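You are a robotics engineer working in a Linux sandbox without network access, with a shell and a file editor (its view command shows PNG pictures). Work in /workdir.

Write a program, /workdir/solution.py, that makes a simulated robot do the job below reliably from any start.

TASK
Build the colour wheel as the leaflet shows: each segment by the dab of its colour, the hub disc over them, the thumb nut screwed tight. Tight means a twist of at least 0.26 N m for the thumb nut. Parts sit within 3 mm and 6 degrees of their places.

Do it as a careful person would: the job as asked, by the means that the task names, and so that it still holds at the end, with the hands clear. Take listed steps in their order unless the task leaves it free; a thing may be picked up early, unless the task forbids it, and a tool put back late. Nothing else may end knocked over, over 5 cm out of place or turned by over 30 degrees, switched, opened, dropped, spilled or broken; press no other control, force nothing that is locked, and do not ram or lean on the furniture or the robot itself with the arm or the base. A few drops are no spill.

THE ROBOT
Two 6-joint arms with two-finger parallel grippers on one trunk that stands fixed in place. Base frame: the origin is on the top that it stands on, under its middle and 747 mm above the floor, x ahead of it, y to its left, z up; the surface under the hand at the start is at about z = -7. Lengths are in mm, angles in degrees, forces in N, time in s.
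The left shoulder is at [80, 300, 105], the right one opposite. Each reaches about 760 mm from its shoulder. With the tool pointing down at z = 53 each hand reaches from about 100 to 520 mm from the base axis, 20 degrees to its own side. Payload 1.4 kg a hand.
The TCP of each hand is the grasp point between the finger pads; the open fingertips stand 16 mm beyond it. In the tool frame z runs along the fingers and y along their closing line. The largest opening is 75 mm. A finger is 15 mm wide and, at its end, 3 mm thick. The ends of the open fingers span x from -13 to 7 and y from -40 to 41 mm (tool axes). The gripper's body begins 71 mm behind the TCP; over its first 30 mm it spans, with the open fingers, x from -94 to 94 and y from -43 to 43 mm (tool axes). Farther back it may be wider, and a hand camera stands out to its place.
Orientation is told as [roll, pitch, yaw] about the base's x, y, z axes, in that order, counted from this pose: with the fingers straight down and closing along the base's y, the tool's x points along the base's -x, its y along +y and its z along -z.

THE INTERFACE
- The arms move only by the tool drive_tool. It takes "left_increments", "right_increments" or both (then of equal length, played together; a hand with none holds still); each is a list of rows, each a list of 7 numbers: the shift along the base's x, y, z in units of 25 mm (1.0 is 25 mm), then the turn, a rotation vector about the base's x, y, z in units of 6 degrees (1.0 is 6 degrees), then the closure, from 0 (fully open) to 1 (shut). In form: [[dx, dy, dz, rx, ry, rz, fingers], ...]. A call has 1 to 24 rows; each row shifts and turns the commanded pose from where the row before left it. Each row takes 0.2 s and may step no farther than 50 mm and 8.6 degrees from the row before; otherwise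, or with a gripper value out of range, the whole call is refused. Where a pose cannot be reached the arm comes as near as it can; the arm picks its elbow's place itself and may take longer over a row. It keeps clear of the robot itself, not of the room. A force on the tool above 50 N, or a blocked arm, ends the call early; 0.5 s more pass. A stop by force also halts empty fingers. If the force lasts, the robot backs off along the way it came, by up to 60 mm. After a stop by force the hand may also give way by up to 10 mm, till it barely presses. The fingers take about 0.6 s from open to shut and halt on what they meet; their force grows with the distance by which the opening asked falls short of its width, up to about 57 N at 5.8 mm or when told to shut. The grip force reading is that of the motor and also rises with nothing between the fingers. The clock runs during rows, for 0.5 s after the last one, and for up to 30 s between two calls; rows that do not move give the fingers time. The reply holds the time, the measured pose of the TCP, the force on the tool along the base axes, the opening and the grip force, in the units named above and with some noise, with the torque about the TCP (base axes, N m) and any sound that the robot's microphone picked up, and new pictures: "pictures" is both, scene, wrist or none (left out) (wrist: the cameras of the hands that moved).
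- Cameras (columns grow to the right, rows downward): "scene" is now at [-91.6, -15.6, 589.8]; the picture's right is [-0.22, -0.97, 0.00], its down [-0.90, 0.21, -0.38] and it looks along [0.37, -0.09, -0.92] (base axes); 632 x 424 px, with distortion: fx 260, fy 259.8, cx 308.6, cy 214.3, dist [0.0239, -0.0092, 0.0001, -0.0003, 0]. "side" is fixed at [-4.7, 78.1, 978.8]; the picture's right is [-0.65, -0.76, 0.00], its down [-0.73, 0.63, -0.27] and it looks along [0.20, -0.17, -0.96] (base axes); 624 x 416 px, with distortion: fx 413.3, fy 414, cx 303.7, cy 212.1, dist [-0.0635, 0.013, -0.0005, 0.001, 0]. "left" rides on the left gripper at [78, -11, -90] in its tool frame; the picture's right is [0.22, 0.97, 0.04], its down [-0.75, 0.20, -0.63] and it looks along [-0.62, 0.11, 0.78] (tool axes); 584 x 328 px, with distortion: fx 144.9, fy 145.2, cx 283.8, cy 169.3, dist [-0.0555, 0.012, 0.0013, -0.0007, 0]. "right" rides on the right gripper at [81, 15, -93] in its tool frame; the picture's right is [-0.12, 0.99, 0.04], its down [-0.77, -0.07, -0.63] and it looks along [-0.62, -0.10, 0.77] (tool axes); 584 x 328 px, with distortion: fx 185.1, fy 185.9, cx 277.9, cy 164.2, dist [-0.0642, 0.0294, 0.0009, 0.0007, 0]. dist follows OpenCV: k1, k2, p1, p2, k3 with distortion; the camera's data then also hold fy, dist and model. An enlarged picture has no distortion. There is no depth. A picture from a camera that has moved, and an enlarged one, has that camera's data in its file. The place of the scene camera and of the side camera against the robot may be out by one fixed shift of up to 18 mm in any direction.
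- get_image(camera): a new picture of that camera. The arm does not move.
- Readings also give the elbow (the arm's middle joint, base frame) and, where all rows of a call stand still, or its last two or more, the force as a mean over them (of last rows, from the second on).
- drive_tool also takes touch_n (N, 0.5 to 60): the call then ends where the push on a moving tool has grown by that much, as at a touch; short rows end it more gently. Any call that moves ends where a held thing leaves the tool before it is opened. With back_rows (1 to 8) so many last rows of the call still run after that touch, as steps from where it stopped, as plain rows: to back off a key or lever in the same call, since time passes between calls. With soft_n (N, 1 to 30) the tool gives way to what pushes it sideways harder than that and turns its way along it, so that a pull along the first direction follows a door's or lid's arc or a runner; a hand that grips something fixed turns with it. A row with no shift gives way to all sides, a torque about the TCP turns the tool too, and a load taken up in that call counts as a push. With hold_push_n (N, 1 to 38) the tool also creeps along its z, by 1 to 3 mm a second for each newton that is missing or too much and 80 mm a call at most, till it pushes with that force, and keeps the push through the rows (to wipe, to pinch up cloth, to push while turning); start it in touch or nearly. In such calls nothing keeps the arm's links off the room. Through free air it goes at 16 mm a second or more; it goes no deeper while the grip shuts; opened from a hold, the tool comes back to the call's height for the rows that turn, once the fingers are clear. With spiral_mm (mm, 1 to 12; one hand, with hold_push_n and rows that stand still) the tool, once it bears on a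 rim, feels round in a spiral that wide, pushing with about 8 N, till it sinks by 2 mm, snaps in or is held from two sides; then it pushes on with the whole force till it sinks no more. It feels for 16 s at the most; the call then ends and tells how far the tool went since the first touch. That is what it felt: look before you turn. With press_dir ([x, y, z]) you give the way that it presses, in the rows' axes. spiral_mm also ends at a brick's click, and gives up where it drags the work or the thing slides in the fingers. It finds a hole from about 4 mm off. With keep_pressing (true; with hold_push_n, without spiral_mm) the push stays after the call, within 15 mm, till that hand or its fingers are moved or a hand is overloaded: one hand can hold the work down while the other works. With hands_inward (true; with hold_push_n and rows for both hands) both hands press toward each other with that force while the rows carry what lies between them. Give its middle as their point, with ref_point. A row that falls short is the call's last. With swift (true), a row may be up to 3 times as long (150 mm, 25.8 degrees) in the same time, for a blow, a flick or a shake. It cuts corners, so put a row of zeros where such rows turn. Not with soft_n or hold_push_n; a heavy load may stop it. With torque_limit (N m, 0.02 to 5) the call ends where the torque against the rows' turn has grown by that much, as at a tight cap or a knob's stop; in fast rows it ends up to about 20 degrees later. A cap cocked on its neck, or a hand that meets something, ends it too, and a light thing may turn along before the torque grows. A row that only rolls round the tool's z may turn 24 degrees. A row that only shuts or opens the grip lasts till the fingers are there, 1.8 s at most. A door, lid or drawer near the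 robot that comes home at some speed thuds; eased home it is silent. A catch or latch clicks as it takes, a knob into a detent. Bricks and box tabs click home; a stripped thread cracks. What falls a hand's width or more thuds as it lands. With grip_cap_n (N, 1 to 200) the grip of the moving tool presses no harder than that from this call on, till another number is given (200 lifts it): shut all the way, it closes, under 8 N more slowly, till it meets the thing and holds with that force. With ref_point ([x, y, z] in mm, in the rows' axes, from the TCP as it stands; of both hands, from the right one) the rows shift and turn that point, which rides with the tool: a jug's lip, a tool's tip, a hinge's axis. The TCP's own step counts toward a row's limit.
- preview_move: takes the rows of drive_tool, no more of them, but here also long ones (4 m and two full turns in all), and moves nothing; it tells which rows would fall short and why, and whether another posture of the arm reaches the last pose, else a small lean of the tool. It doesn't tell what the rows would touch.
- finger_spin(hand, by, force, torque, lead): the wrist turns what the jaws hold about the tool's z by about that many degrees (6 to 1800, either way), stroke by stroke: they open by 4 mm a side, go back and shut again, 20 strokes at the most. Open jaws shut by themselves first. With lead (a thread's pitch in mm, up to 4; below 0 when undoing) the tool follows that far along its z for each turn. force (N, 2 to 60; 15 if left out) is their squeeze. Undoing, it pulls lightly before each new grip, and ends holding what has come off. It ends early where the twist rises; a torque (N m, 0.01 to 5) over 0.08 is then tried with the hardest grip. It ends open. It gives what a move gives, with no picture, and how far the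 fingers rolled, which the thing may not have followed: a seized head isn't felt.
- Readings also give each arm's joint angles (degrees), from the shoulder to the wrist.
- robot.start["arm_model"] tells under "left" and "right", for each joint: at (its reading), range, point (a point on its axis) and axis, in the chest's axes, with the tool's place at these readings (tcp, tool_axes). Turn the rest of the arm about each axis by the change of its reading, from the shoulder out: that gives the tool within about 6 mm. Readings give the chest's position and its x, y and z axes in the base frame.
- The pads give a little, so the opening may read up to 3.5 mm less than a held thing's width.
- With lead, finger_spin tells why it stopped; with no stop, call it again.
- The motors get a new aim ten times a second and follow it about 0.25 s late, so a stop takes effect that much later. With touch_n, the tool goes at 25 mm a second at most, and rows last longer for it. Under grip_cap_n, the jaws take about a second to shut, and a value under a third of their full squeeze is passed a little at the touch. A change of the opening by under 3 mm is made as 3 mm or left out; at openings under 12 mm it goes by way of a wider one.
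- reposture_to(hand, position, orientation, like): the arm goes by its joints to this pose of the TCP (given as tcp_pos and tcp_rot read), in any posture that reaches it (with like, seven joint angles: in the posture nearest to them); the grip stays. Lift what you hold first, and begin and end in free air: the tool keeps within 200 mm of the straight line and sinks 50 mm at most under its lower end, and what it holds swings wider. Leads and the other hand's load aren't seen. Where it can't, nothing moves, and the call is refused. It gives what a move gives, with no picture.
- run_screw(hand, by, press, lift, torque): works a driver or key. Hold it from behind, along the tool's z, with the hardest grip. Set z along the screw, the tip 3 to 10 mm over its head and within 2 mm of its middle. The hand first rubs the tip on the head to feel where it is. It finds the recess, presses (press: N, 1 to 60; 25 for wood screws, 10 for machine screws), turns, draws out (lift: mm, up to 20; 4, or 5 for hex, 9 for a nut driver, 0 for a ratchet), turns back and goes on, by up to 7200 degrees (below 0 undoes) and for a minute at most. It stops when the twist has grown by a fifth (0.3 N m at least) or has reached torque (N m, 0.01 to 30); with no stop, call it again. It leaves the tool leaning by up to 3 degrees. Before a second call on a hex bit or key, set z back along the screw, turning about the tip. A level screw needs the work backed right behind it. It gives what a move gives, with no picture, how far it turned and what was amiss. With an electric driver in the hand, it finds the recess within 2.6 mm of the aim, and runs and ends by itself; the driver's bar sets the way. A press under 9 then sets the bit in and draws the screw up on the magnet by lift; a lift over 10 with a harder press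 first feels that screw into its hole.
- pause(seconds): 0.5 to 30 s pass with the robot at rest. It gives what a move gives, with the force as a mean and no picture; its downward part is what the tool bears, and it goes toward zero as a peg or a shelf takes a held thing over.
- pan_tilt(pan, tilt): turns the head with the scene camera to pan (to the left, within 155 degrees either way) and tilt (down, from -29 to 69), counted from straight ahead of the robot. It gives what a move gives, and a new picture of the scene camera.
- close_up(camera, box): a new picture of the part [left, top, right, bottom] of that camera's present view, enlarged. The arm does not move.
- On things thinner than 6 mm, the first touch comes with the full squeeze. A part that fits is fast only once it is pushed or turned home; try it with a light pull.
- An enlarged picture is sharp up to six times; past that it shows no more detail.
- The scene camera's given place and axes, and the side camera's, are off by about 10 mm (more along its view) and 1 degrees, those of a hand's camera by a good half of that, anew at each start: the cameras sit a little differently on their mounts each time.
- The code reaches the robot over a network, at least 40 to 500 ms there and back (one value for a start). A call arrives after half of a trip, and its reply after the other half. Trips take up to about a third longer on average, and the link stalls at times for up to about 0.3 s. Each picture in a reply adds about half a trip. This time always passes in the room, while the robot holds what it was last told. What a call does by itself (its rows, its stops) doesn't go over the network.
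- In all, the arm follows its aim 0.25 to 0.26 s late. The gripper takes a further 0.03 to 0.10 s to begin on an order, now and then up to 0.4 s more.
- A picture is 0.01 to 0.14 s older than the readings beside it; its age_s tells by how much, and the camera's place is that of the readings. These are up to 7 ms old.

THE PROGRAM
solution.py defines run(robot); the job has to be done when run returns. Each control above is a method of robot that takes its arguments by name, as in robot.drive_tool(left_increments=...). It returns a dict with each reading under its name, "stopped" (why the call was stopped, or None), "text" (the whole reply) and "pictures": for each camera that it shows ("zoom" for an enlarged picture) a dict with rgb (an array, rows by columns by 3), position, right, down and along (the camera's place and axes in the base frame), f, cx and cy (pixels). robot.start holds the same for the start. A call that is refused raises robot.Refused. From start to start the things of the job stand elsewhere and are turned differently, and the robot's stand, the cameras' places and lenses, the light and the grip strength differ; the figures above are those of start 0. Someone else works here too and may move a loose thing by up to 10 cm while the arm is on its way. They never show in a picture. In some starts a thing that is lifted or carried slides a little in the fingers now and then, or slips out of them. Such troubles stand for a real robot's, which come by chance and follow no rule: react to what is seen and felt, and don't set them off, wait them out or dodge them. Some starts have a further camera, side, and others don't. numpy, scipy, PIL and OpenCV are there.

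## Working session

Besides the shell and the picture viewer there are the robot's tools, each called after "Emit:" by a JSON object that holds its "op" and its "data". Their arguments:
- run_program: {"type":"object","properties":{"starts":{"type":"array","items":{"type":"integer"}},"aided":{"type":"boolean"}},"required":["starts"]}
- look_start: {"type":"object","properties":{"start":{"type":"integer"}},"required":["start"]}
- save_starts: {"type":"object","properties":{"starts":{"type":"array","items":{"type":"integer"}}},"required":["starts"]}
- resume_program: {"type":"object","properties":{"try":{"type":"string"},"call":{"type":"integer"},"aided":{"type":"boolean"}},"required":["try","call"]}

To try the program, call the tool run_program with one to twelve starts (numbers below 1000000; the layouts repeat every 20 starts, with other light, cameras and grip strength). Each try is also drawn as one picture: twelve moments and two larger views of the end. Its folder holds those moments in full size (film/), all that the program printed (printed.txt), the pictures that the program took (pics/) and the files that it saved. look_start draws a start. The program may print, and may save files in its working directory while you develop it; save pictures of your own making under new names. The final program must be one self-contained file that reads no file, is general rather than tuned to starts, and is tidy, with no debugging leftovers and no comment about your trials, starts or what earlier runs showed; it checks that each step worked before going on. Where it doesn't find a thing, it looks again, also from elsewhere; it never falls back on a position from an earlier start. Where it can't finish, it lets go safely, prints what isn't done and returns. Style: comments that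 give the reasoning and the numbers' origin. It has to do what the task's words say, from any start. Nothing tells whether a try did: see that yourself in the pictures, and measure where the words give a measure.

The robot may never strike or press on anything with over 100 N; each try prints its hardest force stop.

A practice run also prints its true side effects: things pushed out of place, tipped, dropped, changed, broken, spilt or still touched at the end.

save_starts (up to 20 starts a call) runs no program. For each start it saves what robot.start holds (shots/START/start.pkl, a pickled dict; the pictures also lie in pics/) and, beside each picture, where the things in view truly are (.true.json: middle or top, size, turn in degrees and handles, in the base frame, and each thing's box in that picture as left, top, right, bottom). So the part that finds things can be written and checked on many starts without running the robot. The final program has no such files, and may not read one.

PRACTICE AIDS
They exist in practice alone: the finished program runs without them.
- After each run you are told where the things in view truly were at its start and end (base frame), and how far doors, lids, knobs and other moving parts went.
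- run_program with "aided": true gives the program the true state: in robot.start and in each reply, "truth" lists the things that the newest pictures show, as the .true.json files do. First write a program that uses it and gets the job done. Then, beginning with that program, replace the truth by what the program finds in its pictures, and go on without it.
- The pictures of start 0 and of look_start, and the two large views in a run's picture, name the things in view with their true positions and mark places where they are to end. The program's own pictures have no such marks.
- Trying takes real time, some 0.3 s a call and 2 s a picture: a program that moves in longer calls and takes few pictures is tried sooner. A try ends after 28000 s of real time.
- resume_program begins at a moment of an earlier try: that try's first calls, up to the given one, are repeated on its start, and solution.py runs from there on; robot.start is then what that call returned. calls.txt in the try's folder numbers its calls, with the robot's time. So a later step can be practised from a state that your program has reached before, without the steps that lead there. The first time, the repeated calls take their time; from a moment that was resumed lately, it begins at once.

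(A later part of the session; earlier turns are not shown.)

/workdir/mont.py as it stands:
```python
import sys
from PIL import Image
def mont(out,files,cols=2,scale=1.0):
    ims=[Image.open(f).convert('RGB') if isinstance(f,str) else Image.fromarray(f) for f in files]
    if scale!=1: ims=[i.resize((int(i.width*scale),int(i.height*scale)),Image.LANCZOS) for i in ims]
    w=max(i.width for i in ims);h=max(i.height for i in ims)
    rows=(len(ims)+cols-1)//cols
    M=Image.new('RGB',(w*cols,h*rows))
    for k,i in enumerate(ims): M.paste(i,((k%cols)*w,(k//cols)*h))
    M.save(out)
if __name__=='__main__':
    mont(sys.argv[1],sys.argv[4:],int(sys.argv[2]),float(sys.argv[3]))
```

View /workdir/runs/035_start872111/film.png

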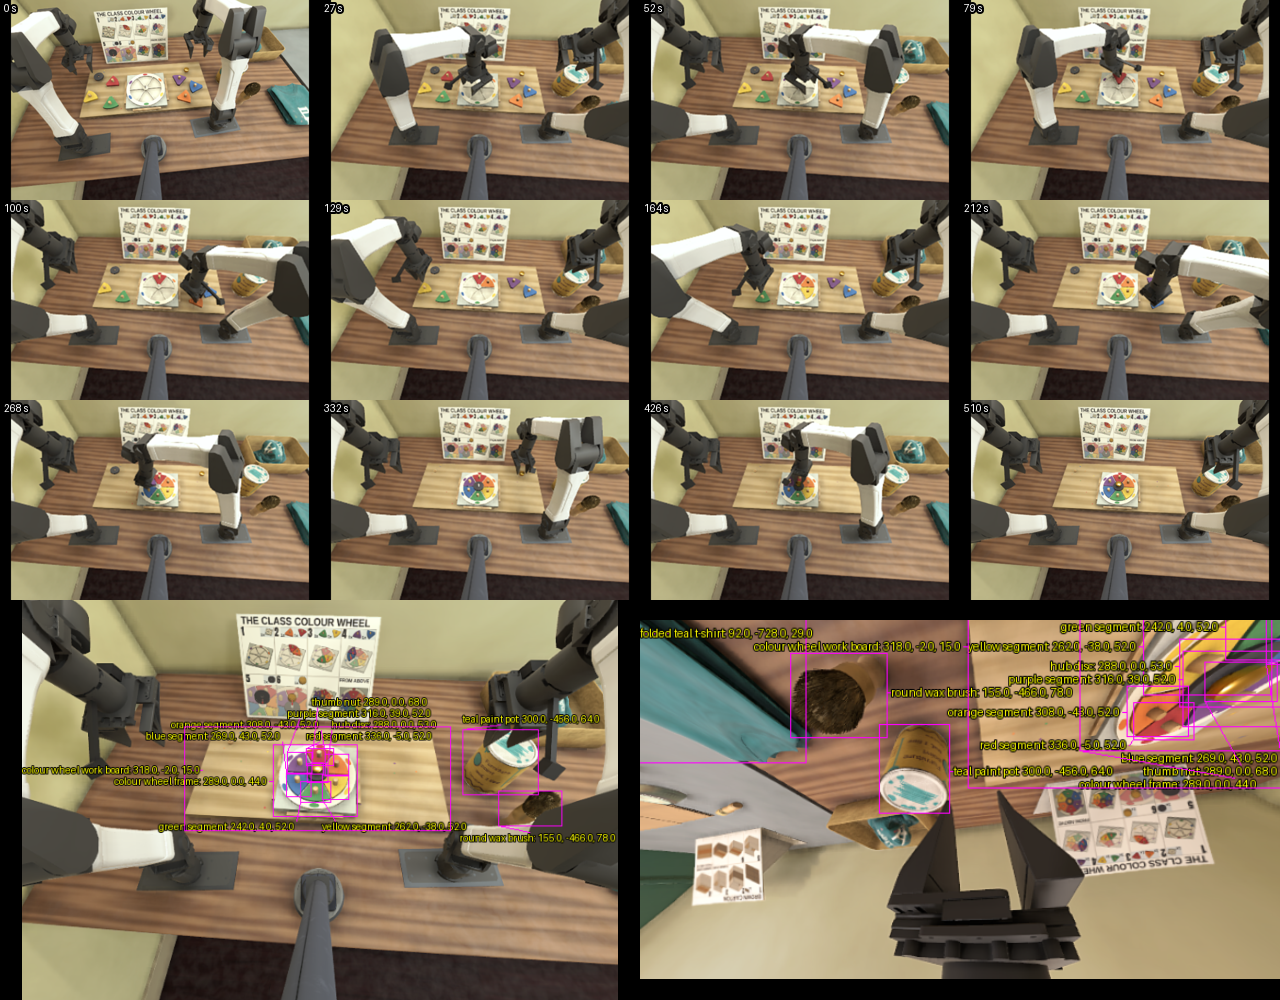

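Emit:
{"op": "run_program", "data": {"starts": [4041,53020,13212,24313,35414,46515,157616,268717,379818,480919,591044,902167]}}

```text
start 4041: the program ran to its end; ended at 602 s after 376 calls; force stops 0; side effects: none; picture: runs/036_start4041/film.png
truly, at the start (base frame, mm): red segment middle [330.0, 199.0, 31.0], turned -140.0 degrees; orange segment middle [358.0, -269.0, 31.0], turned 95.0 degrees; yellow segment middle [257.0, -347.0, 31.0], turned -107.0 degrees; green segment middle [390.0, 95.0, 31.0], turned -130.0 degrees; blue segment middle [250.0, 126.0, 31.0], turned 150.0 degrees; purple segment middle [256.0, -246.0, 31.0], turned -20.0 degrees; hub disc middle [440.0, 173.0, 27.0], turned -154.0 degrees; thumb nut middle [404.0, -350.0, 26.0], turned 177.0 degrees; colour wheel work board middle [338.0, -80.0, 13.0], turned -94.0 degrees; colour wheel frame middle [309.0, -78.0, 41.0], turned -94.0 degrees; round wax brush middle [645.0, -452.0, 75.0], turned -39.0 degrees; colour wheel leaflet middle [619.0, -93.0, 126.0], turned -99.0 degrees
truly, at the end (base frame, mm): red segment middle [356.0, -83.0, 48.0], turned -95.0 degrees; orange segment middle [328.0, -120.0, 48.0], turned -155.0 degrees; yellow segment middle [281.0, -116.0, 48.0], turned 145.0 degrees; green segment middle [261.0, -73.0, 48.0], turned 85.0 degrees; blue segment middle [289.0, -36.0, 48.0], turned 25.0 degrees; purple segment middle [336.0, -40.0, 48.0], turned -36.0 degrees; hub disc middle [309.0, -79.0, 50.0], turned 22.0 degrees; thumb nut middle [309.0, -78.0, 64.0], turned 64.0 degrees; colour wheel frame middle [309.0, -78.0, 41.0], turned -95.0 degrees; colour wheel work board middle [338.0, -80.0, 13.0], turned -94.0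 degrees; round wax brush middle [645.0, -452.0, 75.0], turned -39.0 degrees
Looking again: the yellow segment is not where it seemed to be.
The wheel is built, with a twist of 0.48 N m on the thumb nut.

start 53020: the program ran to its end; ended at 493 s after 304 calls; force stops 0; side effects: none; picture: runs/036_start53020/film.png
truly, at the start (base frame, mm): red segment middle [231.0, 219.0, 28.0], turned -137.0 degrees; orange segment middle [205.0, -246.0, 28.0], turned 78.0 degrees; yellow segment middle [295.0, 146.0, 28.0], turned -172.0 degrees; green segment middle [192.0, 118.0, 28.0], turned 90.0 degrees; blue segment middle [240.0, -341.0, 28.0], turned 9.0 degrees; purple segment middle [335.0, -204.0, 28.0], turned 84.0 degrees; hub disc middle [332.0, 210.0, 24.0], turned -104.0 degrees; thumb nut middle [373.0, -279.0, 23.0], turned 117.0 degrees; colour wheel leaflet middle [549.0, -89.0, 116.0], turned -82.0 degrees; colour wheel work board middle [267.0, -52.0, 10.0], turned -86.0 degrees; colour wheel frame middle [238.0, -54.0, 38.0], turned -86.0 degrees; round wax brush middle [37.0, -496.0, 72.0], turned 108.0 degrees
truly, at the end (base frame, mm): red segment middle [284.0, -52.0, 45.0], turned -87.0 degrees; orange segment middle [263.0, -92.0, 45.0], turned -147.0 degrees; yellow segment middle [217.0, -94.0, 45.0], turned 153.0 degrees; green segment middle [193.0, -56.0, 45.0], turned 93.0 degrees; blue segment middle [214.0, -14.0, 45.0], turned 33.0 degrees; purple segment middle [260.0, -12.0, 45.0], turned -27.0 degrees; hub disc middle [238.0, -53.0, 47.0], turned -152.0 degrees; thumb nut middle [238.0, -54.0, 61.0], turned 24.0 degrees; round wax brush middle [37.0, -496.0, 72.0], turned 108.0 degrees; colour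 wheel frame middle [238.0, -54.0, 38.0], turned -87.0 degrees; colour wheel work board middle [267.0, -52.0, 10.0], turned -86.0 degrees; colour wheel leaflet middle [549.0, -89.0, 116.0], turned -82.0 degrees
The wheel is built, with a twist of 0.47 N m on the thumb nut.

start 13212: the program ran to its end; ended at 551 s after 334 calls; force stops 0; side effects: none; picture: runs/036_start13212/film.png
truly, at the start (base frame, mm): red segment middle [328.0, 253.0, 30.0], turned 94.0 degrees; orange segment middle [380.0, 147.0, 30.0], turned -78.0 degrees; yellow segment middle [231.0, -152.0, 30.0], turned -150.0 degrees; green segment middle [263.0, -258.0, 30.0], turned -138.0 degrees; blue segment middle [357.0, -170.0, 30.0], turned 31.0 degrees; purple segment middle [279.0, 166.0, 30.0], turned -5.0 degrees; hub disc middle [430.0, 237.0, 27.0], turned 129.0 degrees; thumb nut middle [365.0, -269.0, 26.0], turned 130.0 degrees; water cup middle [409.0, -467.0, 47.0], turned -146.0 degrees; colour wheel leaflet middle [601.0, -96.0, 122.0], turned -87.0 degrees; colour wheel work board middle [328.0, -8.0, 13.0], turned -95.0 degrees; colour wheel frame middle [300.0, -5.0, 41.0], turned -95.0 degrees; teal t-shirt middle [525.0, -697.0, 33.0], its own corners (two of the hem, then the upper outer ends) [[446.0, -695.0, 2.0], [519.0, -693.0, 2.0], [566.0, -799.0, 2.0], [477.0, -616.0, 2.0]], the middle of its top edge [607.0, -726.0, 6.0], 20% lying open; wash basket middle [522.0, -706.0, 38.0], turned -95.0 degrees
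truly, at the end (base frame, mm): red segment middle [345.0, -10.0, 47.0], turned -96.0 degrees; orange segment middle [318.0, -47.0, 47.0], turned -156.0 degrees; yellow segment middle [273.0, -42.0, 47.0], turned 144.0 degrees; green segment middle [255.0, -1.0, 47.0], turned 84.0 degrees; blue segment middle [282.0, 37.0, 47.0], turned 24.0 degrees; purple segment middle [327.0, 32.0, 47.0], turned -36.0 degrees; hub disc middle [300.0, -6.0, 49.0], turned 39.0 degrees; thumb nut middle [300.0, -5.0, 63.0], turned 47.0 degrees; water cup middle [409.0, -467.0, 47.0], turned -146.0 degrees; colour wheel frame middle [300.0, -5.0, 41.0], turned -96.0 degrees; colour wheel work board middle [328.0, -8.0, 13.0], turned -95.0 degrees
Looking again: the red segment is not where it seemed to be.
The wheel is built, with a twist of 0.48 N m on the thumb nut.

start 24313: the program ran to its end; ended at 528 s after 323 calls; force stops 0; side effects: none; picture: runs/036_start24313/film.png
truly, at the start (base frame, mm): red segment middle [368.0, -100.0, 28.0], turned -140.0 degrees; orange segment middle [404.0, 208.0, 28.0], turned 27.0 degrees; yellow segment middle [244.0, -135.0, 28.0], turned 99.0 degrees; green segment middle [322.0, 313.0, 28.0], turned 55.0 degrees; blue segment middle [273.0, 211.0, 28.0], turned 33.0 degrees; purple segment middle [284.0, -214.0, 28.0], turned 97.0 degrees; hub disc middle [432.0, 302.0, 24.0], turned 111.0 degrees; thumb nut middle [390.0, -208.0, 23.0], turned -142.0 degrees; water cup middle [580.0, -362.0, 44.0], turned -84.0 degrees; colour wheel leaflet middle [623.0, 139.0, 116.0], turned -102.0 degrees; colour wheel frame middle [308.0, 56.0, 38.0], turned -93.0 degrees; colour wheel work board middle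 [337.0, 54.0, 10.0], turned -93.0 degrees; teal t-shirt middle [551.0, -630.0, 30.0], its own corners (two of the hem, then the upper outer ends) [[472.0, -630.0, 0.0], [544.0, -626.0, 0.0], [595.0, -731.0, -1.0], [501.0, -550.0, -1.0]], the middle of its top edge [634.0, -657.0, 3.0], 20% lying open; wash basket middle [548.0, -639.0, 34.0], turned -93.0 degrees
truly, at the end (base frame, mm): red segment middle [354.0, 52.0, 45.0], turned -95.0 degrees; orange segment middle [328.0, 14.0, 45.0], turned -154.0 degrees; yellow segment middle [282.0, 18.0, 45.0], turned 145.0 degrees; green segment middle [262.0, 59.0, 45.0], turned 85.0 degrees; blue segment middle [288.0, 97.0, 45.0], turned 26.0 degrees; purple segment middle [334.0, 94.0, 45.0], turned -34.0 degrees; hub disc middle [307.0, 56.0, 47.0], turned 65.0 degrees; thumb nut middle [308.0, 56.0, 60.0], turned 139.0 degrees; colour wheel frame middle [308.0, 56.0, 38.0], turned -94.0 degrees; colour wheel work board middle [337.0, 54.0, 10.0], turned -93.0 degrees; water cup middle [580.0, -362.0, 44.0], turned -84.0 degrees; folded teal t-shirt middle [120.0, -674.0, 24.0], turned -92.0 degrees; folded teal t-shirt middle [130.0, -671.0, 3.0], turned -95.0 degrees; colour wheel leaflet middle [623.0, 139.0, 116.0], turned -102.0 degrees
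The wheel is built, with a twist of 0.50 N m on the thumb nut.

start 35414: the program ran to its end; ended at 605 s after 318 calls; force stops 0; side effects: none; picture: runs/036_start35414/film.png
truly, at the start (base frame, mm): red segment middle [383.0, 146.0, 34.0], turned -107.0 degrees; orange segment middle [227.0, -194.0, 34.0], turned -95.0 degrees; yellow segment middle [266.0, 236.0, 34.0], turned -59.0 degrees; green segment middle [353.0, -223.0, 34.0], turned -59.0 degrees; blue segment middle [257.0, -313.0, 34.0], turned -55.0 degrees; purple segment middle [207.0, 169.0, 34.0], turned -158.0 degrees; hub disc middle [415.0, 232.0, 30.0], turned -167.0 degrees; thumb nut middle [391.0, -293.0, 29.0], turned -63.0 degrees; round wax brush middle [523.0, 408.0, 77.0], turned -9.0 degrees; teal paint pot middle [312.0, 492.0, 64.0], turned -91.0 degrees; colour wheel work board middle [315.0, -24.0, 15.0], turned -93.0 degrees; colour wheel frame middle [285.0, -22.0, 44.0], turned -93.0 degrees; colour wheel leaflet middle [618.0, 80.0, 127.0], turned -88.0 degrees; white paint pot middle [95.0, -544.0, 64.0], turned 119.0 degrees; teal t-shirt middle [527.0, -709.0, 35.0], its own corners (two of the hem, then the upper outer ends) [[448.0, -708.0, 5.0], [521.0, -704.0, 5.0], [571.0, -810.0, 4.0], [477.0, -629.0, 4.0]], the middle of its top edge [610.0, -736.0, 8.0], 20% lying open; wash basket middle [524.0, -718.0, 44.0], turned -93.0 degrees
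truly, at the end (base frame, mm): red segment middle [333.0, -26.0, 51.0], turned -95.0 degrees; orange segment middle [305.0, -64.0, 51.0], turned -155.0 degrees; yellow segment middle [259.0, -61.0, 51.0], turned 145.0 degrees; green segment middle [239.0, -18.0, 51.0], turned 85.0 degrees; blue segment middle [265.0, 21.0, 51.0], turned 25.0 degrees; purple segment middle [312.0, 17.0, 51.0], turned -35.0 degrees; hub disc middle [285.0, -22.0, 53.0], turned 102.0 degrees; thumb nut middle [285.0, -22.0, 67.0], turned 35.0 degrees; teal paint pot middle [312.0, 492.0, 64.0], turned -91.0 degrees; white paint pot middle [95.0, -544.0, 64.0], turned 119.0 degrees; round wax brush middle [523.0, 408.0, 77.0], turned -9.0 degrees; colour wheel frame middle [285.0, -22.0, 44.0], turned -95.0 degrees; colour wheel work board middle [315.0, -24.0, 15.0], turned -93.0 degrees
The wheel is built, with a twist of 0.44 N m on the thumb nut.

start 46515: the program ran to its end; ended at 487 s after 304 calls; force stops 0; side effects: none; picture: runs/036_start46515/film.png
truly, at the start (base frame, mm): red segment middle [216.0, -224.0, 30.0], turned 96.0 degrees; orange segment middle [264.0, -312.0, 30.0], turned -174.0 degrees; yellow segment middle [299.0, 252.0, 30.0], turned -126.0 degrees; green segment middle [219.0, 164.0, 30.0], turned -165.0 degrees; blue segment middle [347.0, 127.0, 30.0], turned -140.0 degrees; purple segment middle [348.0, -195.0, 30.0], turned -60.0 degrees; hub disc middle [409.0, 218.0, 26.0], turned 80.0 degrees; thumb nut middle [363.0, -308.0, 25.0], turned 91.0 degrees; water cup middle [240.0, 446.0, 46.0], turned 65.0 degrees; colour wheel work board middle [313.0, -33.0, 12.0], turned -93.0 degrees; colour wheel frame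 middle [284.0, -32.0, 40.0], turned -93.0 degrees; round wax brush middle [702.0, 289.0, 74.0], turned 141.0 degrees; colour wheel leaflet middle [614.0, -71.0, 126.0], turned -95.0 degrees; teal t-shirt middle [529.0, -717.0, 32.0], its own corners (two of the hem, then the upper outer ends) [[450.0, -717.0, 1.0], [522.0, -713.0, 1.0], [573.0, -818.0, 1.0], [478.0, -637.0, 1.0]], the middle of its top edge [611.0, -744.0, 5.0], 20% lying open
truly, at the end (base frame, mm): red segment middle [330.0, -35.0, 47.0], turned -94.0 degrees; orange segment middle [304.0, -73.0, 47.0], turned -154.0 degrees; yellow segment middle [258.0, -69.0, 47.0], turned 146.0 degrees; green segment middle [238.0, -28.0, 47.0], turned 86.0 degrees; blue segment middle [264.0, 10.0, 47.0], turned 26.0 degrees; purple segment middle [310.0, 7.0, 47.0], turned -34.0 degrees; hub disc middle [283.0, -31.0, 49.0], turned 35.0 degrees; thumb nut middle [284.0, -32.0, 63.0], turned 62.0 degrees; water cup middle [240.0, 446.0, 46.0], turned 65.0 degrees; colour wheel frame middle [284.0, -32.0, 40.0], turned -94.0 degrees; colour wheel work board middle [313.0, -33.0, 12.0], turned -93.0 degrees
The wheel is built, with a twist of 0.46 N m on the thumb nut.

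start 157616: the program ran to its end; ended at 563 s after 321 calls; force stops 0; side effects: none; picture: runs/036_start157616/film.png
truly, at the start (base frame, mm): red segment middle [376.0, 113.0, 32.0], turned 50.0 degrees; orange segment middle [315.0, 256.0, 32.0], turned 118.0 degrees; yellow segment middle [336.0, -213.0, 32.0], turned -103.0 degrees; green segment middle [222.0, -179.0, 32.0], turned 75.0 degrees; blue segment middle [250.0, 173.0, 32.0], turned 85.0 degrees; purple segment middle [265.0, -268.0, 32.0], turned 75.0 degrees; hub disc middle [425.0, 213.0, 29.0], turned -142.0 degrees; thumb nut middle [341.0, -282.0, 28.0], turned -146.0 degrees; round wax brush middle [496.0, 411.0, 78.0], turned -88.0 degrees; colour wheel leaflet middle [609.0, -125.0, 128.0], turned -95.0 degrees; white paint pot middle [612.0, -499.0, 64.0], turned -70.0 degrees; colour wheel work board middle [317.0, -26.0, 15.0], turned -96.0 degrees; colour wheel frame middle [289.0, -23.0, 42.0], turned -96.0 degrees; water cup middle [78.0, -512.0, 49.0], turned -177.0 degrees; teal t-shirt middle [493.0, -721.0, 35.0], its own corners (two of the hem, then the upper outer ends) [[414.0, -717.0, 5.0], [487.0, -717.0, 5.0], [531.0, -825.0, 4.0], [448.0, -638.0, 4.0]], the middle of its top edge [574.0, -753.0, 8.0], 20% lying open
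truly, at the end (base frame, mm): red segment middle [334.0, -29.0, 49.0], turned -98.0 degrees; orange segment middle [306.0, -64.0, 49.0], turned -158.0 degrees; yellow segment middle [261.0, -59.0, 49.0], turned 143.0 degrees; green segment middle [245.0, -17.0, 49.0], turned 82.0 degrees; blue segment middle [272.0, 19.0, 49.0], turned 22.0 degrees; purple segment middle [317.0, 13.0, 49.0], turned -37.0 degrees; hub disc middle [289.0, -22.0, 51.0], turned 142.0 degrees; thumb nut middle [289.0, -23.0, 65.0], turned -164.0 degrees; water cup middle [78.0, -512.0, 49.0], turned -177.0 degrees; round wax brush middle [496.0, 411.0, 78.0], turned -88.0 degrees; colour wheel frame middle [289.0, -23.0, 42.0], turned -98.0 degrees; colour wheel work board middle [317.0, -26.0, 15.0], turned -96.0 degrees
Looking again: the yellow segment is not where it seemed to be.
The wheel is built, with a twist of 0.46 N m on the thumb nut.

start 268717: the program ran to its end; ended at 559 s after 314 calls; force stops 0; side effects: none; picture: runs/036_start268717/film.png
truly, at the start (base frame, mm): red segment middle [366.0, -276.0, 29.0], turned 78.0 degrees; orange segment middle [328.0, 129.0, 29.0], turned -82.0 degrees; yellow segment middle [247.0, 218.0, 29.0], turned -125.0 degrees; green segment middle [247.0, -249.0, 29.0], turned -141.0 degrees; blue segment middle [218.0, 106.0, 29.0], turned 56.0 degrees; purple segment middle [309.0, -357.0, 29.0], turned -57.0 degrees; hub disc middle [388.0, 193.0, 25.0], turned 21.0 degrees; thumb nut middle [430.0, -302.0, 24.0], turned 19.0 degrees; colour wheel work board middle [323.0, -71.0, 11.0], turned -86.0 degrees; colour wheel frame middle [293.0, -73.0, 39.0], turned -86.0 degrees; teal paint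 pot middle [279.0, -562.0, 59.0], turned -81.0 degrees; colour wheel leaflet middle [594.0, 24.0, 118.0], turned -87.0 degrees
truly, at the end (base frame, mm): red segment middle [340.0, -70.0, 46.0], turned -87.0 degrees; orange segment middle [319.0, -113.0, 46.0], turned -147.0 degrees; yellow segment middle [272.0, -114.0, 46.0], turned 153.0 degrees; green segment middle [247.0, -75.0, 46.0], turned 93.0 degrees; blue segment middle [268.0, -33.0, 46.0], turned 33.0 degrees; purple segment middle [315.0, -31.0, 46.0], turned -28.0 degrees; hub disc middle [293.0, -72.0, 48.0], turned -96.0 degrees; thumb nut middle [293.0, -73.0, 62.0], turned -66.0 degrees; teal paint pot middle [279.0, -562.0, 59.0], turned -81.0 degrees; colour wheel frame middle [293.0, -73.0, 39.0], turned -87.0 degrees; colour wheel work board middle [323.0, -71.0, 11.0], turned -86.0 degrees
The wheel is built, with a twist of 0.45 N m on the thumb nut.

start 379818: the program ran to its end; ended at 537 s after 325 calls; force stops 0; side effects: none; picture: runs/036_start379818/film.png
truly, at the start (base frame, mm): red segment middle [285.0, -189.0, 31.0], turned -137.0 degrees; orange segment middle [257.0, 253.0, 31.0], turned -63.0 degrees; yellow segment middle [373.0, -97.0, 31.0], turned -170.0 degrees; green segment middle [230.0, -105.0, 31.0], turned -141.0 degrees; blue segment middle [372.0, 225.0, 31.0], turned 3.0 degrees; purple segment middle [304.0, 358.0, 31.0], turned 125.0 degrees; hub disc middle [417.0, 334.0, 28.0], turned 154.0 degrees; thumb nut middle [420.0, -159.0, 27.0], turned -79.0 degrees; colour wheel work board middle [330.0, 81.0, 14.0], turned -91.0 degrees; colour wheel frame middle [301.0, 82.0, 42.0], turned -91.0 degrees; round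 wax brush middle [230.0, 508.0, 76.0], turned -163.0 degrees; teal paint pot middle [498.0, 602.0, 63.0], turned 19.0 degrees; teal t-shirt middle [570.0, -594.0, 34.0], its own corners (two of the hem, then the upper outer ends) [[491.0, -597.0, 3.0], [563.0, -590.0, 3.0], [617.0, -694.0, 3.0], [517.0, -516.0, 3.0]], the middle of its top edge [654.0, -619.0, 7.0], 20% lying open; colour wheel leaflet middle [615.0, 11.0, 120.0], turned -91.0 degrees; wash basket middle [567.0, -604.0, 39.0], turned -91.0 degrees; folded teal t-shirt middle [151.0, -651.0, 7.0], turned -92.0 degrees
truly, at the end (base frame, mm): red segment middle [347.0, 80.0, 49.0], turned -92.0 degrees; orange segment middle [322.0, 42.0, 49.0], turned -152.0 degrees; yellow segment middle [277.0, 43.0, 49.0], turned 148.0 degrees; green segment middle [255.0, 83.0, 49.0], turned 88.0 degrees; blue segment middle [280.0, 122.0, 49.0], turned 28.0 degrees; purple segment middle [325.0, 121.0, 49.0], turned -32.0 degrees; hub disc middle [301.0, 81.0, 50.0], turned -178.0 degrees; thumb nut middle [301.0, 82.0, 64.0], turned -121.0 degrees; round wax brush middle [230.0, 508.0, 76.0], turned -163.0 degrees; colour wheel frame middle [301.0, 82.0, 42.0], turned -92.0 degrees; colour wheel work board middle [330.0, 81.0, 14.0], turned -91.0 degrees; teal paint pot middle [498.0, 602.0, 63.0], turned 19.0 degrees; folded teal t-shirt middle [141.0, -655.0, 28.0], turned -90.0 degrees; folded teal t-shirt middle [151.0, -651.0, 7.0], turned -92.0 degrees; teal t-shirt middle [570.0, -594.0, 34.0], its own corners (two of the hem, then the upper outer ends) [[491.0, -597.0, 3.0], [563.0, -590.0, 3.0], [617.0, -694.0, 3.0], [517.0, -516.0, 3.0]], the middle of its top edge [654.0, -619.0, 7.0], 20% lying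 open
Looking again: the orange segment is not where it seemed to be.
The wheel is built, with a twist of 0.45 N m on the thumb nut.

start 480919: the program ran to its end; ended at 596 s after 317 calls; force stops 0; side effects: none; picture: runs/036_start480919/film.png
truly, at the start (base frame, mm): red segment middle [257.0, -233.0, 27.0], turned 105.0 degrees; orange segment middle [342.0, 222.0, 27.0], turned -6.0 degrees; yellow segment middle [270.0, 141.0, 27.0], turned -57.0 degrees; green segment middle [323.0, -316.0, 27.0], turned -106.0 degrees; blue segment middle [406.0, -227.0, 27.0], turned -16.0 degrees; purple segment middle [405.0, 104.0, 27.0], turned -142.0 degrees; hub disc middle [444.0, 204.0, 23.0], turned 2.0 degrees; thumb nut middle [407.0, -316.0, 22.0], turned 42.0 degrees; teal paint pot middle [265.0, -489.0, 59.0], turned -93.0 degrees; colour wheel frame middle [329.0, -44.0, 37.0], turned -91.0 degrees; colour wheel work board middle [358.0, -45.0, 9.0], turned -91.0 degrees; white paint pot middle [648.0, 430.0, 59.0], turned 15.0 degrees; colour wheel leaflet middle [660.0, 66.0, 119.0], turned -94.0 degrees
truly, at the end (base frame, mm): red segment middle [375.0, -46.0, 44.0], turned -92.0 degrees; orange segment middle [350.0, -85.0, 44.0], turned -153.0 degrees; yellow segment middle [305.0, -82.0, 44.0], turned 147.0 degrees; green segment middle [284.0, -42.0, 44.0], turned 87.0 degrees; blue segment middle [308.0, -3.0, 44.0], turned 27.0 degrees; purple segment middle [353.0, -6.0, 44.0], turned -33.0 degrees; hub disc middle [329.0, -44.0, 46.0], turned -30.0 degrees; thumb nut middle [329.0, -44.0, 59.0], turned 131.0 degrees; teal paint pot middle [265.0, -489.0, 59.0], turned -93.0 degrees; colour wheel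 frame middle [329.0, -44.0, 37.0], turned -93.0 degrees; colour wheel work board middle [358.0, -45.0, 9.0], turned -91.0 degrees
The wheel is built, with a twist of 0.53 N m on the thumb nut.

start 591044: the program ran to its end; ended at 593 s after 326 calls; force stops 0; side effects: none; picture: runs/036_start591044/film.png
truly, at the start (base frame, mm): red segment middle [275.0, 115.0, 27.0], turned 98.0 degrees; orange segment middle [386.0, 102.0, 27.0], turned -58.0 degrees; yellow segment middle [354.0, -235.0, 27.0], turned -46.0 degrees; green segment middle [279.0, -249.0, 27.0], turned 64.0 degrees; blue segment middle [313.0, 240.0, 27.0], turned -136.0 degrees; purple segment middle [332.0, -326.0, 27.0], turned -119.0 degrees; hub disc middle [440.0, 208.0, 24.0], turned -129.0 degrees; thumb nut middle [447.0, -294.0, 22.0], turned -38.0 degrees; colour wheel frame middle [326.0, -57.0, 38.0], turned -90.0 degrees; colour wheel work board middle [356.0, -57.0, 9.0], turned -90.0 degrees; water cup middle [115.0, -483.0, 43.0], turned -133.0 degrees; colour wheel leaflet middle [635.0, -22.0, 120.0], turned -85.0 degrees
truly, at the end (base frame, mm): red segment middle [373.0, -57.0, 45.0], turned -91.0 degrees; orange segment middle [349.0, -99.0, 45.0], turned -151.0 degrees; yellow segment middle [301.0, -98.0, 45.0], turned 150.0 degrees; green segment middle [277.0, -56.0, 45.0], turned 89.0 degrees; blue segment middle [302.0, -15.0, 45.0], turned 29.0 degrees; purple segment middle [350.0, -16.0, 45.0], turned -31.0 degrees; hub disc middle [325.0, -57.0, 47.0], turned -167.0 degrees; thumb nut middle [325.0, -56.0, 62.0], turned 92.0 degrees; water cup middle [115.0, -483.0, 43.0], turned -133.0 degrees; colour wheel frame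 middle [325.0, -56.0, 38.0], turned -91.0 degrees; colour wheel work board middle [356.0, -57.0, 9.0], turned -90.0 degrees
Looking again: the yellow segment is not where it seemed to be.
The wheel is built, with a twist of 0.45 N m on the thumb nut.

start 902167: the program ran to its end; ended at 580 s after 372 calls; force stops 0; side effects: none; picture: runs/036_start902167/film.png
truly, at the start (base frame, mm): red segment middle [239.0, -154.0, 30.0], turned 93.0 degrees; orange segment middle [372.0, -166.0, 30.0], turned -167.0 degrees; yellow segment middle [361.0, 195.0, 30.0], turned 141.0 degrees; green segment middle [225.0, 205.0, 30.0], turned 177.0 degrees; blue segment middle [245.0, 286.0, 30.0], turned -6.0 degrees; purple segment middle [282.0, -266.0, 30.0], turned -67.0 degrees; hub disc middle [381.0, 287.0, 26.0], turned -39.0 degrees; thumb nut middle [423.0, -219.0, 25.0], turned 13.0 degrees; colour wheel work board middle [315.0, 23.0, 12.0], turned -86.0 degrees; colour wheel frame middle [286.0, 21.0, 40.0], turned -86.0 degrees; colour wheel leaflet middle [597.0, 48.0, 118.0], turned -93.0 degrees; round wax brush middle [108.0, 497.0, 74.0], turned 127.0 degrees; teal t-shirt middle [611.0, -629.0, 32.0], its own corners (two of the hem, then the upper outer ends) [[533.0, -639.0, 1.0], [604.0, -626.0, 1.0], [667.0, -725.0, 1.0], [552.0, -556.0, 1.0]], the middle of its top edge [697.0, -647.0, 5.0], 20% lying open; wash basket middle [609.0, -639.0, 38.0], turned -86.0 degrees
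truly, at the end (base frame, mm): red segment middle [332.0, 24.0, 47.0], turned -88.0 degrees; orange segment middle [311.0, -19.0, 47.0], turned -147.0 degrees; yellow segment middle [264.0, -20.0, 47.0], turned 153.0 degrees; green segment middle [239.0, 19.0, 47.0], turned 93.0 degrees; blue segment middle [260.0, 61.0, 47.0], turned 33.0 degrees; purple segment middle [307.0, 62.0, 47.0], turned -28.0 degrees; hub disc middle [285.0, 21.0, 49.0], turned -80.0 degrees; thumb nut middle [286.0, 21.0, 63.0], turned 3.0 degrees; round wax brush middle [108.0, 497.0, 74.0], turned 127.0 degrees; colour wheel frame middle [286.0, 21.0, 40.0], turned -87.0 degrees; colour wheel work board middle [315.0, 23.0, 12.0], turned -86.0 degrees; folded teal t-shirt middle [189.0, -726.0, 26.0], turned -85.0 degrees; folded teal t-shirt middle [198.0, -722.0, 5.0], turned -88.0 degrees
Looking again: stopped in row 7 (right hand): the held thing left the tool; the commanded pose is now the measured one.
Looking again: the thumb nut is not where it seemed to be.
The wheel is built, with a twist of 0.34 N m on the thumb nut.
```

```bash
cd /workdir && cmp solution.py final_v3.txt && echo same; grep -n "^import\|^from\|open(\|pickle\|truth\|print(\|say(" solution.py; grep -n -i "#.*\(start [0-9]\|trial\|earlier run\|debug\|practice\)" solution.py; sed -n '/^class Palette/,/^def top_only/p' solution.py; python -m pyflakes solution.py 2>&1 | head
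```

```text
same
14:import contextlib
15:import copy
17:import cv2
18:import numpy as np
19:from scipy.optimize import least_squares
20:from scipy.spatial.transform import Rotation
1400:                print(f"Looking again: {trouble}.")
1420:        print(f"The wheel is built, with a twist of {job.twist:.2f} N m on the thumb nut.")
1423:        print(f"Stopped: {trouble}. Not done: {', '.join(missing)}.")
class Palette:
    """The colours as one camera shows them, learnt from the dabs and the board."""

    def __init__(self):
        self.samples = {}

    def learn(self, view, frame):
        spots = {c: apply(yawed(a), [(DAB_R, y, DAB_Z) for y in (-6, 0, 6)]) for c, a in DAB_ANGLE.items()}
        spots["ring"] = arc(DAB_R, RING_Z, 12)[:, :3]
        spots["board"] = np.vstack([line((x, -110), (x, 110), 0, 15)[:, :3] for x in (125, 150)])
        for name, points in spots.items():
            uv = view.pixels(apply(frame, points * view.size))
            self.samples.setdefault(name, []).extend(sample(view.rgb, uv)[sample(view.clear, uv) > 0.99])

    def rgb(self, name):
        """A learnt colour, with its red made up from its green where it is burnt out."""
        rgb, purple = (np.median(self.samples[key], 0) for key in (name, "purple"))
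        if rgb[0] > BURNT:
            rgb[0] = max(rgb[0], rgb[1] * REDNESS.get(name, 0) * purple[0] / purple[1])
        return rgb

    def likeness(self, view, name):
        """How much each pixel looks like a part: 0 for the board, about 1 for the part."""
        ring, wood = tint_of(self.rgb("ring")), tint_of(self.rgb("board"))
        if name == "disc":  # dark grey; the wood tells the colour cast where the ring is burnt out
            dark = 3 - 4 * view.rgb.max(2) / self.rgb("ring").max()
            grey = 2 - np.abs(view.tint - (ring + wood - 0.056 - 0.057j) / 2) / 0.033
            return (np.clip(dark, 0, 1) * np.clip(grey, 0, 1)).astype(np.float32)
        if name == "nut":  # brass lies between these paints; bright light washes them out, but not it
            own = (tint_of(self.rgb("orange")) + tint_of(self.rgb("yellow"))) / 2 - ring
            own *= max(1.0, 0.22 / abs(own))
        else:
            # A pixel whose red is burnt out is compared with the paint in as much light as its
            # green tells. A part gets at most a fifth more light than its dab.
            paint = self.rgb(name)
            glaring = np.minimum(paint * np.minimum(view.rgb[..., 1:2] / paint[1], 1.2), 255)
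            own = tint_of(np.where(view.rgb[..., :1] > BURNT, glaring, paint)) - ring
        tint = (view.tint - ring) / own
        board = np.clip(((wood - ring) / own).real, 0, 0.7)
        # The warm paints are only some 22 degrees of hue apart. The cool ones are 65 apart,
        # and light off the wood turns the hue of their sides by 30.
        spread = 28 if name == "nut" else 14 if name in REDNESS else 42
        match = np.exp(-(np.angle(tint, deg=True) / spread) ** 4)
        return (np.clip((tint.real - board) / (1 - board), 0, 2.5) * match).astype(np.float32)


def top_only(view, likeness):
python3.13: No module named pyflakes
```

```bash
cd /workdir && d=runs/036_start902167; ls $d; grep -n -i "left the tool" $d/calls.txt | cut -c1-250; tail -75 $d/calls.txt | cut -c1-150 | awk 'NR%3==0 || /torque/' | head -45; ls $d/pics | tail -30 | tr '\n' ' '
```

```text
calls.txt
film
film.png
pics
printed.txt
solution.py
300 451.9 s drive_tool
303 460.1 s drive_tool
306 467.9 s drive_tool
309 476.4 s drive_tool
312 484.3 s drive_tool
315 491.9 s drive_tool
318 499.8 s drive_tool
321 507.9 s drive_tool
324 515.6 s drive_tool
327 521.6 s drive_tool
330 525.1 s drive_tool
333 528.6 s drive_tool
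336 532.1 s drive_tool
339 535.6 s drive_tool
342 542.4 s drive_tool
345 545.1 s drive_tool
348 548.6 s drive_tool
351 552.1 s drive_tool
354 555.6 s drive_tool
357 559.1 s drive_tool
360 563.3 s drive_tool
363 566.6 s drive_tool
366 570.1 s drive_tool
369 573.6 s drive_tool
372 579.8 s close_up
242_zoom.json 242_zoom.png 243_zoom.json 243_zoom.png 246_zoom.json 246_zoom.png 248_zoom.json 248_zoom.png 257_zoom.json 257_zoom.png 258_zoom.json 258_zoom.png 260_zoom.json 260_zoom.png 262_zoom.json 262_zoom.png 266_zoom.json 266_zoom.png 267_zoom.json 267_zoom.png 270_zoom.json 270_zoom.png 272_zoom.json 272_zoom.png 280_zoom.json 280_zoom.png 282_zoom.json 282_zoom.png 418_zoom.json 418_zoom.png 
```

View /workdir/runs/036_start902167/film.png

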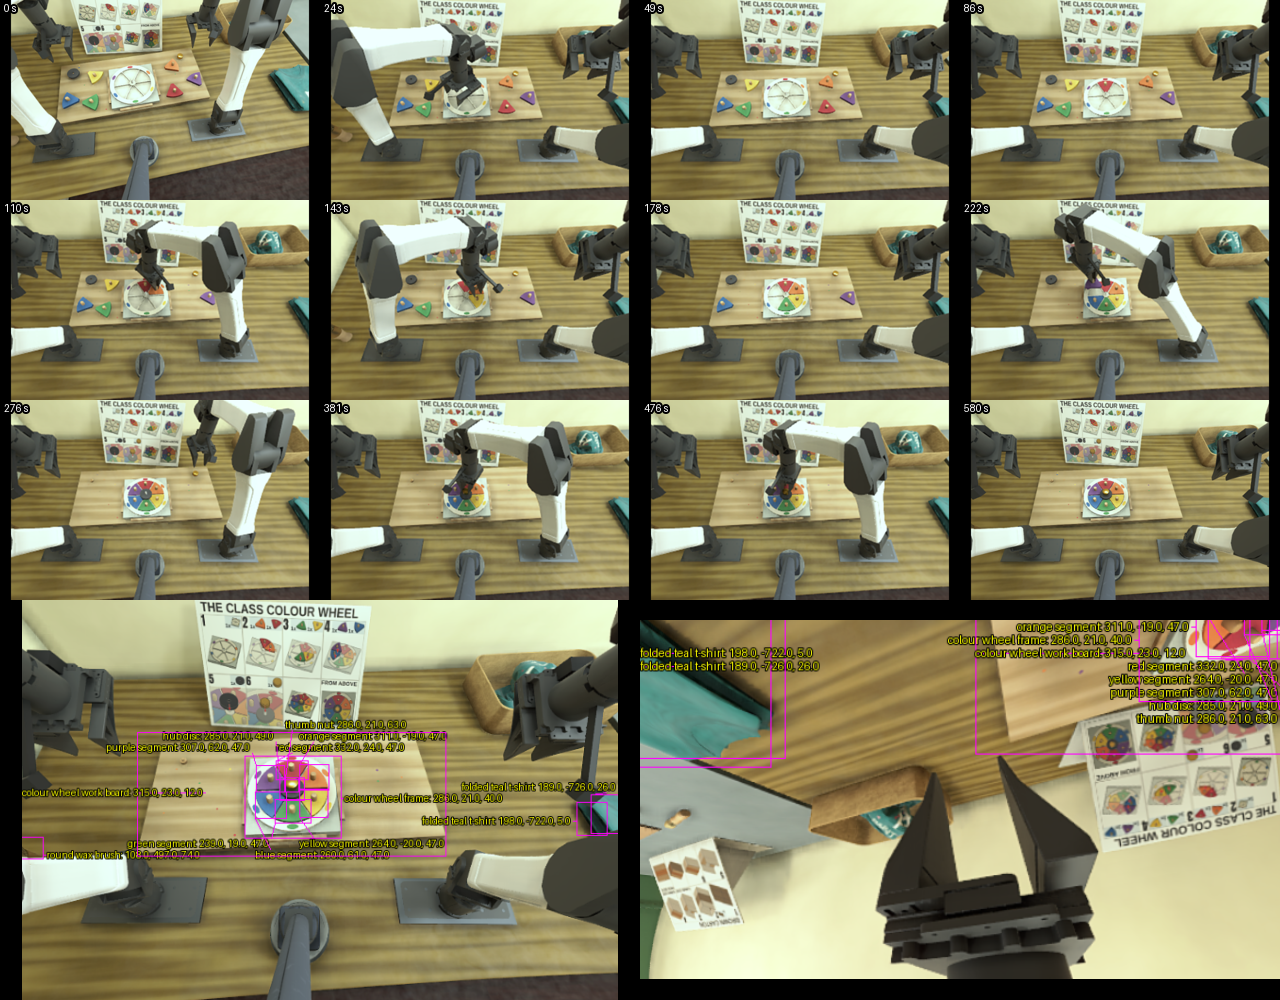

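```bash
cd /workdir && d=runs/036_start902167; tail -8 $d/calls.txt; rm -f /tmp/a.png; python mont.py /tmp/a.png 4 .6 $d/pics/{246,248,257,258,260,262,266,267}_zoom.png; cat > solution.py <<'E'
def run(robot):
    def show(tag, r):
        nut = [t for t in r.get("truth", []) if "nut" in t["name"].split()]
        print(tag, "hand yaw", r["right_tcp_rot"][2], "Tz", r["right_wrist_torque"][2], "open", r["right_opening"],
              [{k: v for k, v in t.items() if k in ("yaw", "turn", "centre")} for t in nut])
    show("start", robot.start)
    for tag, turn, grip, n in (("on", -0.5, 1, 6), ("open", 0, 0.6, 1), ("free", -0.5, 0.6, 4)):
        for _ in range(n):
            show(tag, robot.drive_tool(right_increments=[[0, 0, 0, 0, 0, turn, grip]] + [[0] * 6 + [grip]] * 2, pictures="wrist"))
E
```

```text
365 568.9 s drive_tool
366 570.1 s drive_tool
367 571.2 s drive_tool
368 572.4 s drive_tool
369 573.6 s drive_tool
370 575.1 s drive_tool
371 579.7 s drive_tool
372 579.8 s close_up
```

Emit:
{"op": "resume_program", "data": {"try": "036_start902167", "call": 368, "aided": true}}

```text
start 902167: the program ran to its end; ended at 586 s after 11 calls; force stops 0; side effects: wheel nut is still touched; picture: runs/037_start902167/film.png
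truly, at the start (base frame, mm): red segment middle [239.0, -154.0, 30.0], turned 93.0 degrees; orange segment middle [372.0, -166.0, 30.0], turned -167.0 degrees; yellow segment middle [361.0, 195.0, 30.0], turned 141.0 degrees; green segment middle [225.0, 205.0, 30.0], turned 177.0 degrees; blue segment middle [245.0, 286.0, 30.0], turned -6.0 degrees; purple segment middle [282.0, -266.0, 30.0], turned -67.0 degrees; hub disc middle [381.0, 287.0, 26.0], turned -39.0 degrees; thumb nut middle [423.0, -219.0, 25.0], turned 13.0 degrees; colour wheel work board middle [315.0, 23.0, 12.0], turned -86.0 degrees; colour wheel frame middle [286.0, 21.0, 40.0], turned -86.0 degrees; colour wheel leaflet middle [597.0, 48.0, 118.0], turned -93.0 degrees; round wax brush middle [108.0, 497.0, 74.0], turned 127.0 degrees; teal t-shirt middle [611.0, -629.0, 32.0], its own corners (two of the hem, then the upper outer ends) [[533.0, -639.0, 1.0], [604.0, -626.0, 1.0], [667.0, -725.0, 1.0], [552.0, -556.0, 1.0]], the middle of its top edge [697.0, -647.0, 5.0], 20% lying open; wash basket middle [609.0, -639.0, 38.0], turned -86.0 degrees
truly, at the end (base frame, mm): red segment middle [332.0, 24.0, 47.0], turned -88.0 degrees; orange segment middle [311.0, -19.0, 47.0], turned -147.0 degrees; yellow segment middle [264.0, -20.0, 47.0], turned 153.0 degrees; green segment middle [239.0, 19.0, 47.0], turned 93.0 degrees; blue segment middle [260.0, 61.0, 47.0], turned 33.0 degrees; purple segment middle [307.0, 62.0, 47.0], turned -28.0 degrees; hub disc middle [285.0, 21.0, 49.0], turned -80.0 degrees; thumb nut middle [286.0, 21.0, 63.0], turned 3.0 degrees; colour wheel frame middle [286.0, 21.0, 40.0], turned -87.0 degrees; colour wheel work board middle [315.0, 23.0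, 12.0], turned -86.0 degrees; round wax brush middle [108.0, 497.0, 74.0], turned 127.0 degrees; colour wheel leaflet middle [597.0, 48.0, 118.0], turned -93.0 degrees
start hand yaw 146.5 Tz 0.42 open 27.2 [{'centre': [286.0, 21.0, 63.0], 'yaw': 3.0}]
on hand yaw 143.7 Tz 0.37 open 27.2 [{'centre': [286.0, 21.0, 63.0], 'yaw': 3.0}]
on hand yaw 139.9 Tz 0.31 open 27.6 [{'centre': [286.0, 21.0, 63.0], 'yaw': 3.0}]
on hand yaw 136.8 Tz 0.24 open 27.6 [{'centre': [286.0, 21.0, 63.0], 'yaw': 3.0}]
on hand yaw 133.3 Tz 0.21 open 27.2 [{'centre': [286.0, 21.0, 63.0], 'yaw': 3.0}]
on hand yaw 129.7 Tz 0.08 open 27.2 [{'centre': [286.0, 21.0, 63.0], 'yaw': 3.0}]
on hand yaw 127.0 Tz 0.12 open 27.2 [{'centre': [286.0, 21.0, 63.0], 'yaw': 3.0}]
open hand yaw 126.1 Tz 0.05 open 30.4 [{'centre': [286.0, 21.0, 63.0], 'yaw': 3.0}]
free hand yaw 122.2 Tz 0.03 open 30.4 [{'centre': [286.0, 21.0, 63.0], 'yaw': 3.0}]
free hand yaw 119.3 Tz 0.02 open 30.4 [{'centre': [286.0, 21.0, 63.0], 'yaw': 3.0}]
free hand yaw 116.3 Tz 0.01 open 30.4 [{'centre': [286.0, 21.0, 63.0], 'yaw': 3.0}]
free hand yaw 113.4 Tz -0.02 open 30.4 [{'centre': [286.0, 21.0, 63.0], 'yaw': 3.0}]
```

```bash
cd /workdir && cp final_v3.txt solution.py && cmp solution.py runs/036_start902167/solution.py && echo restored
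```

```text
restored
```

View /tmp/a.png

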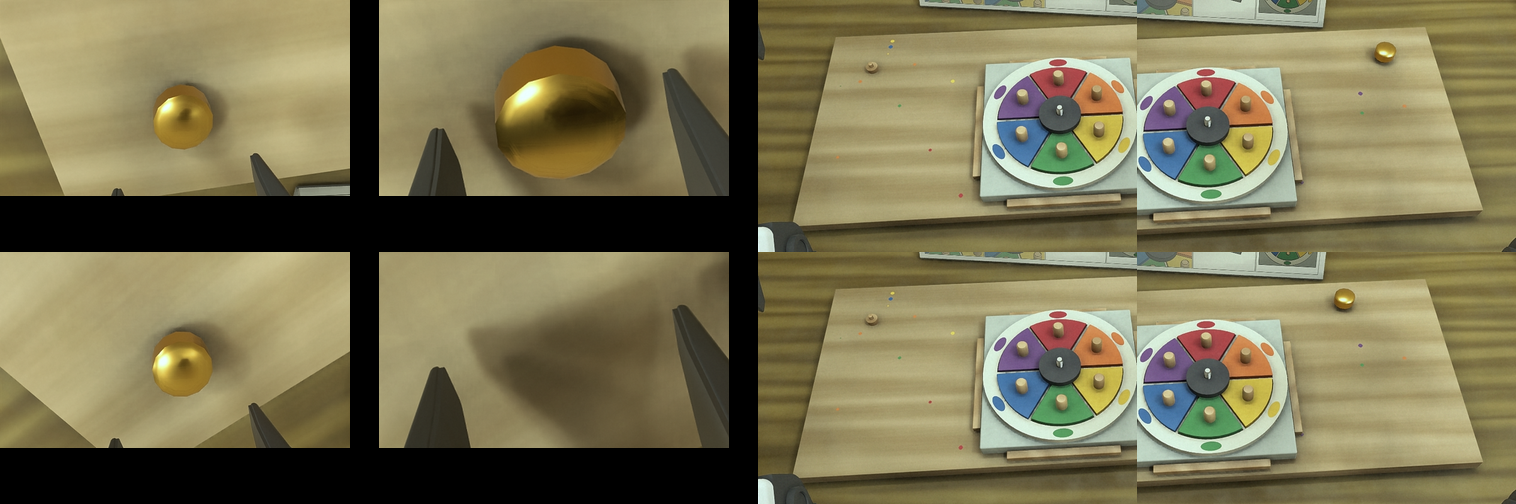

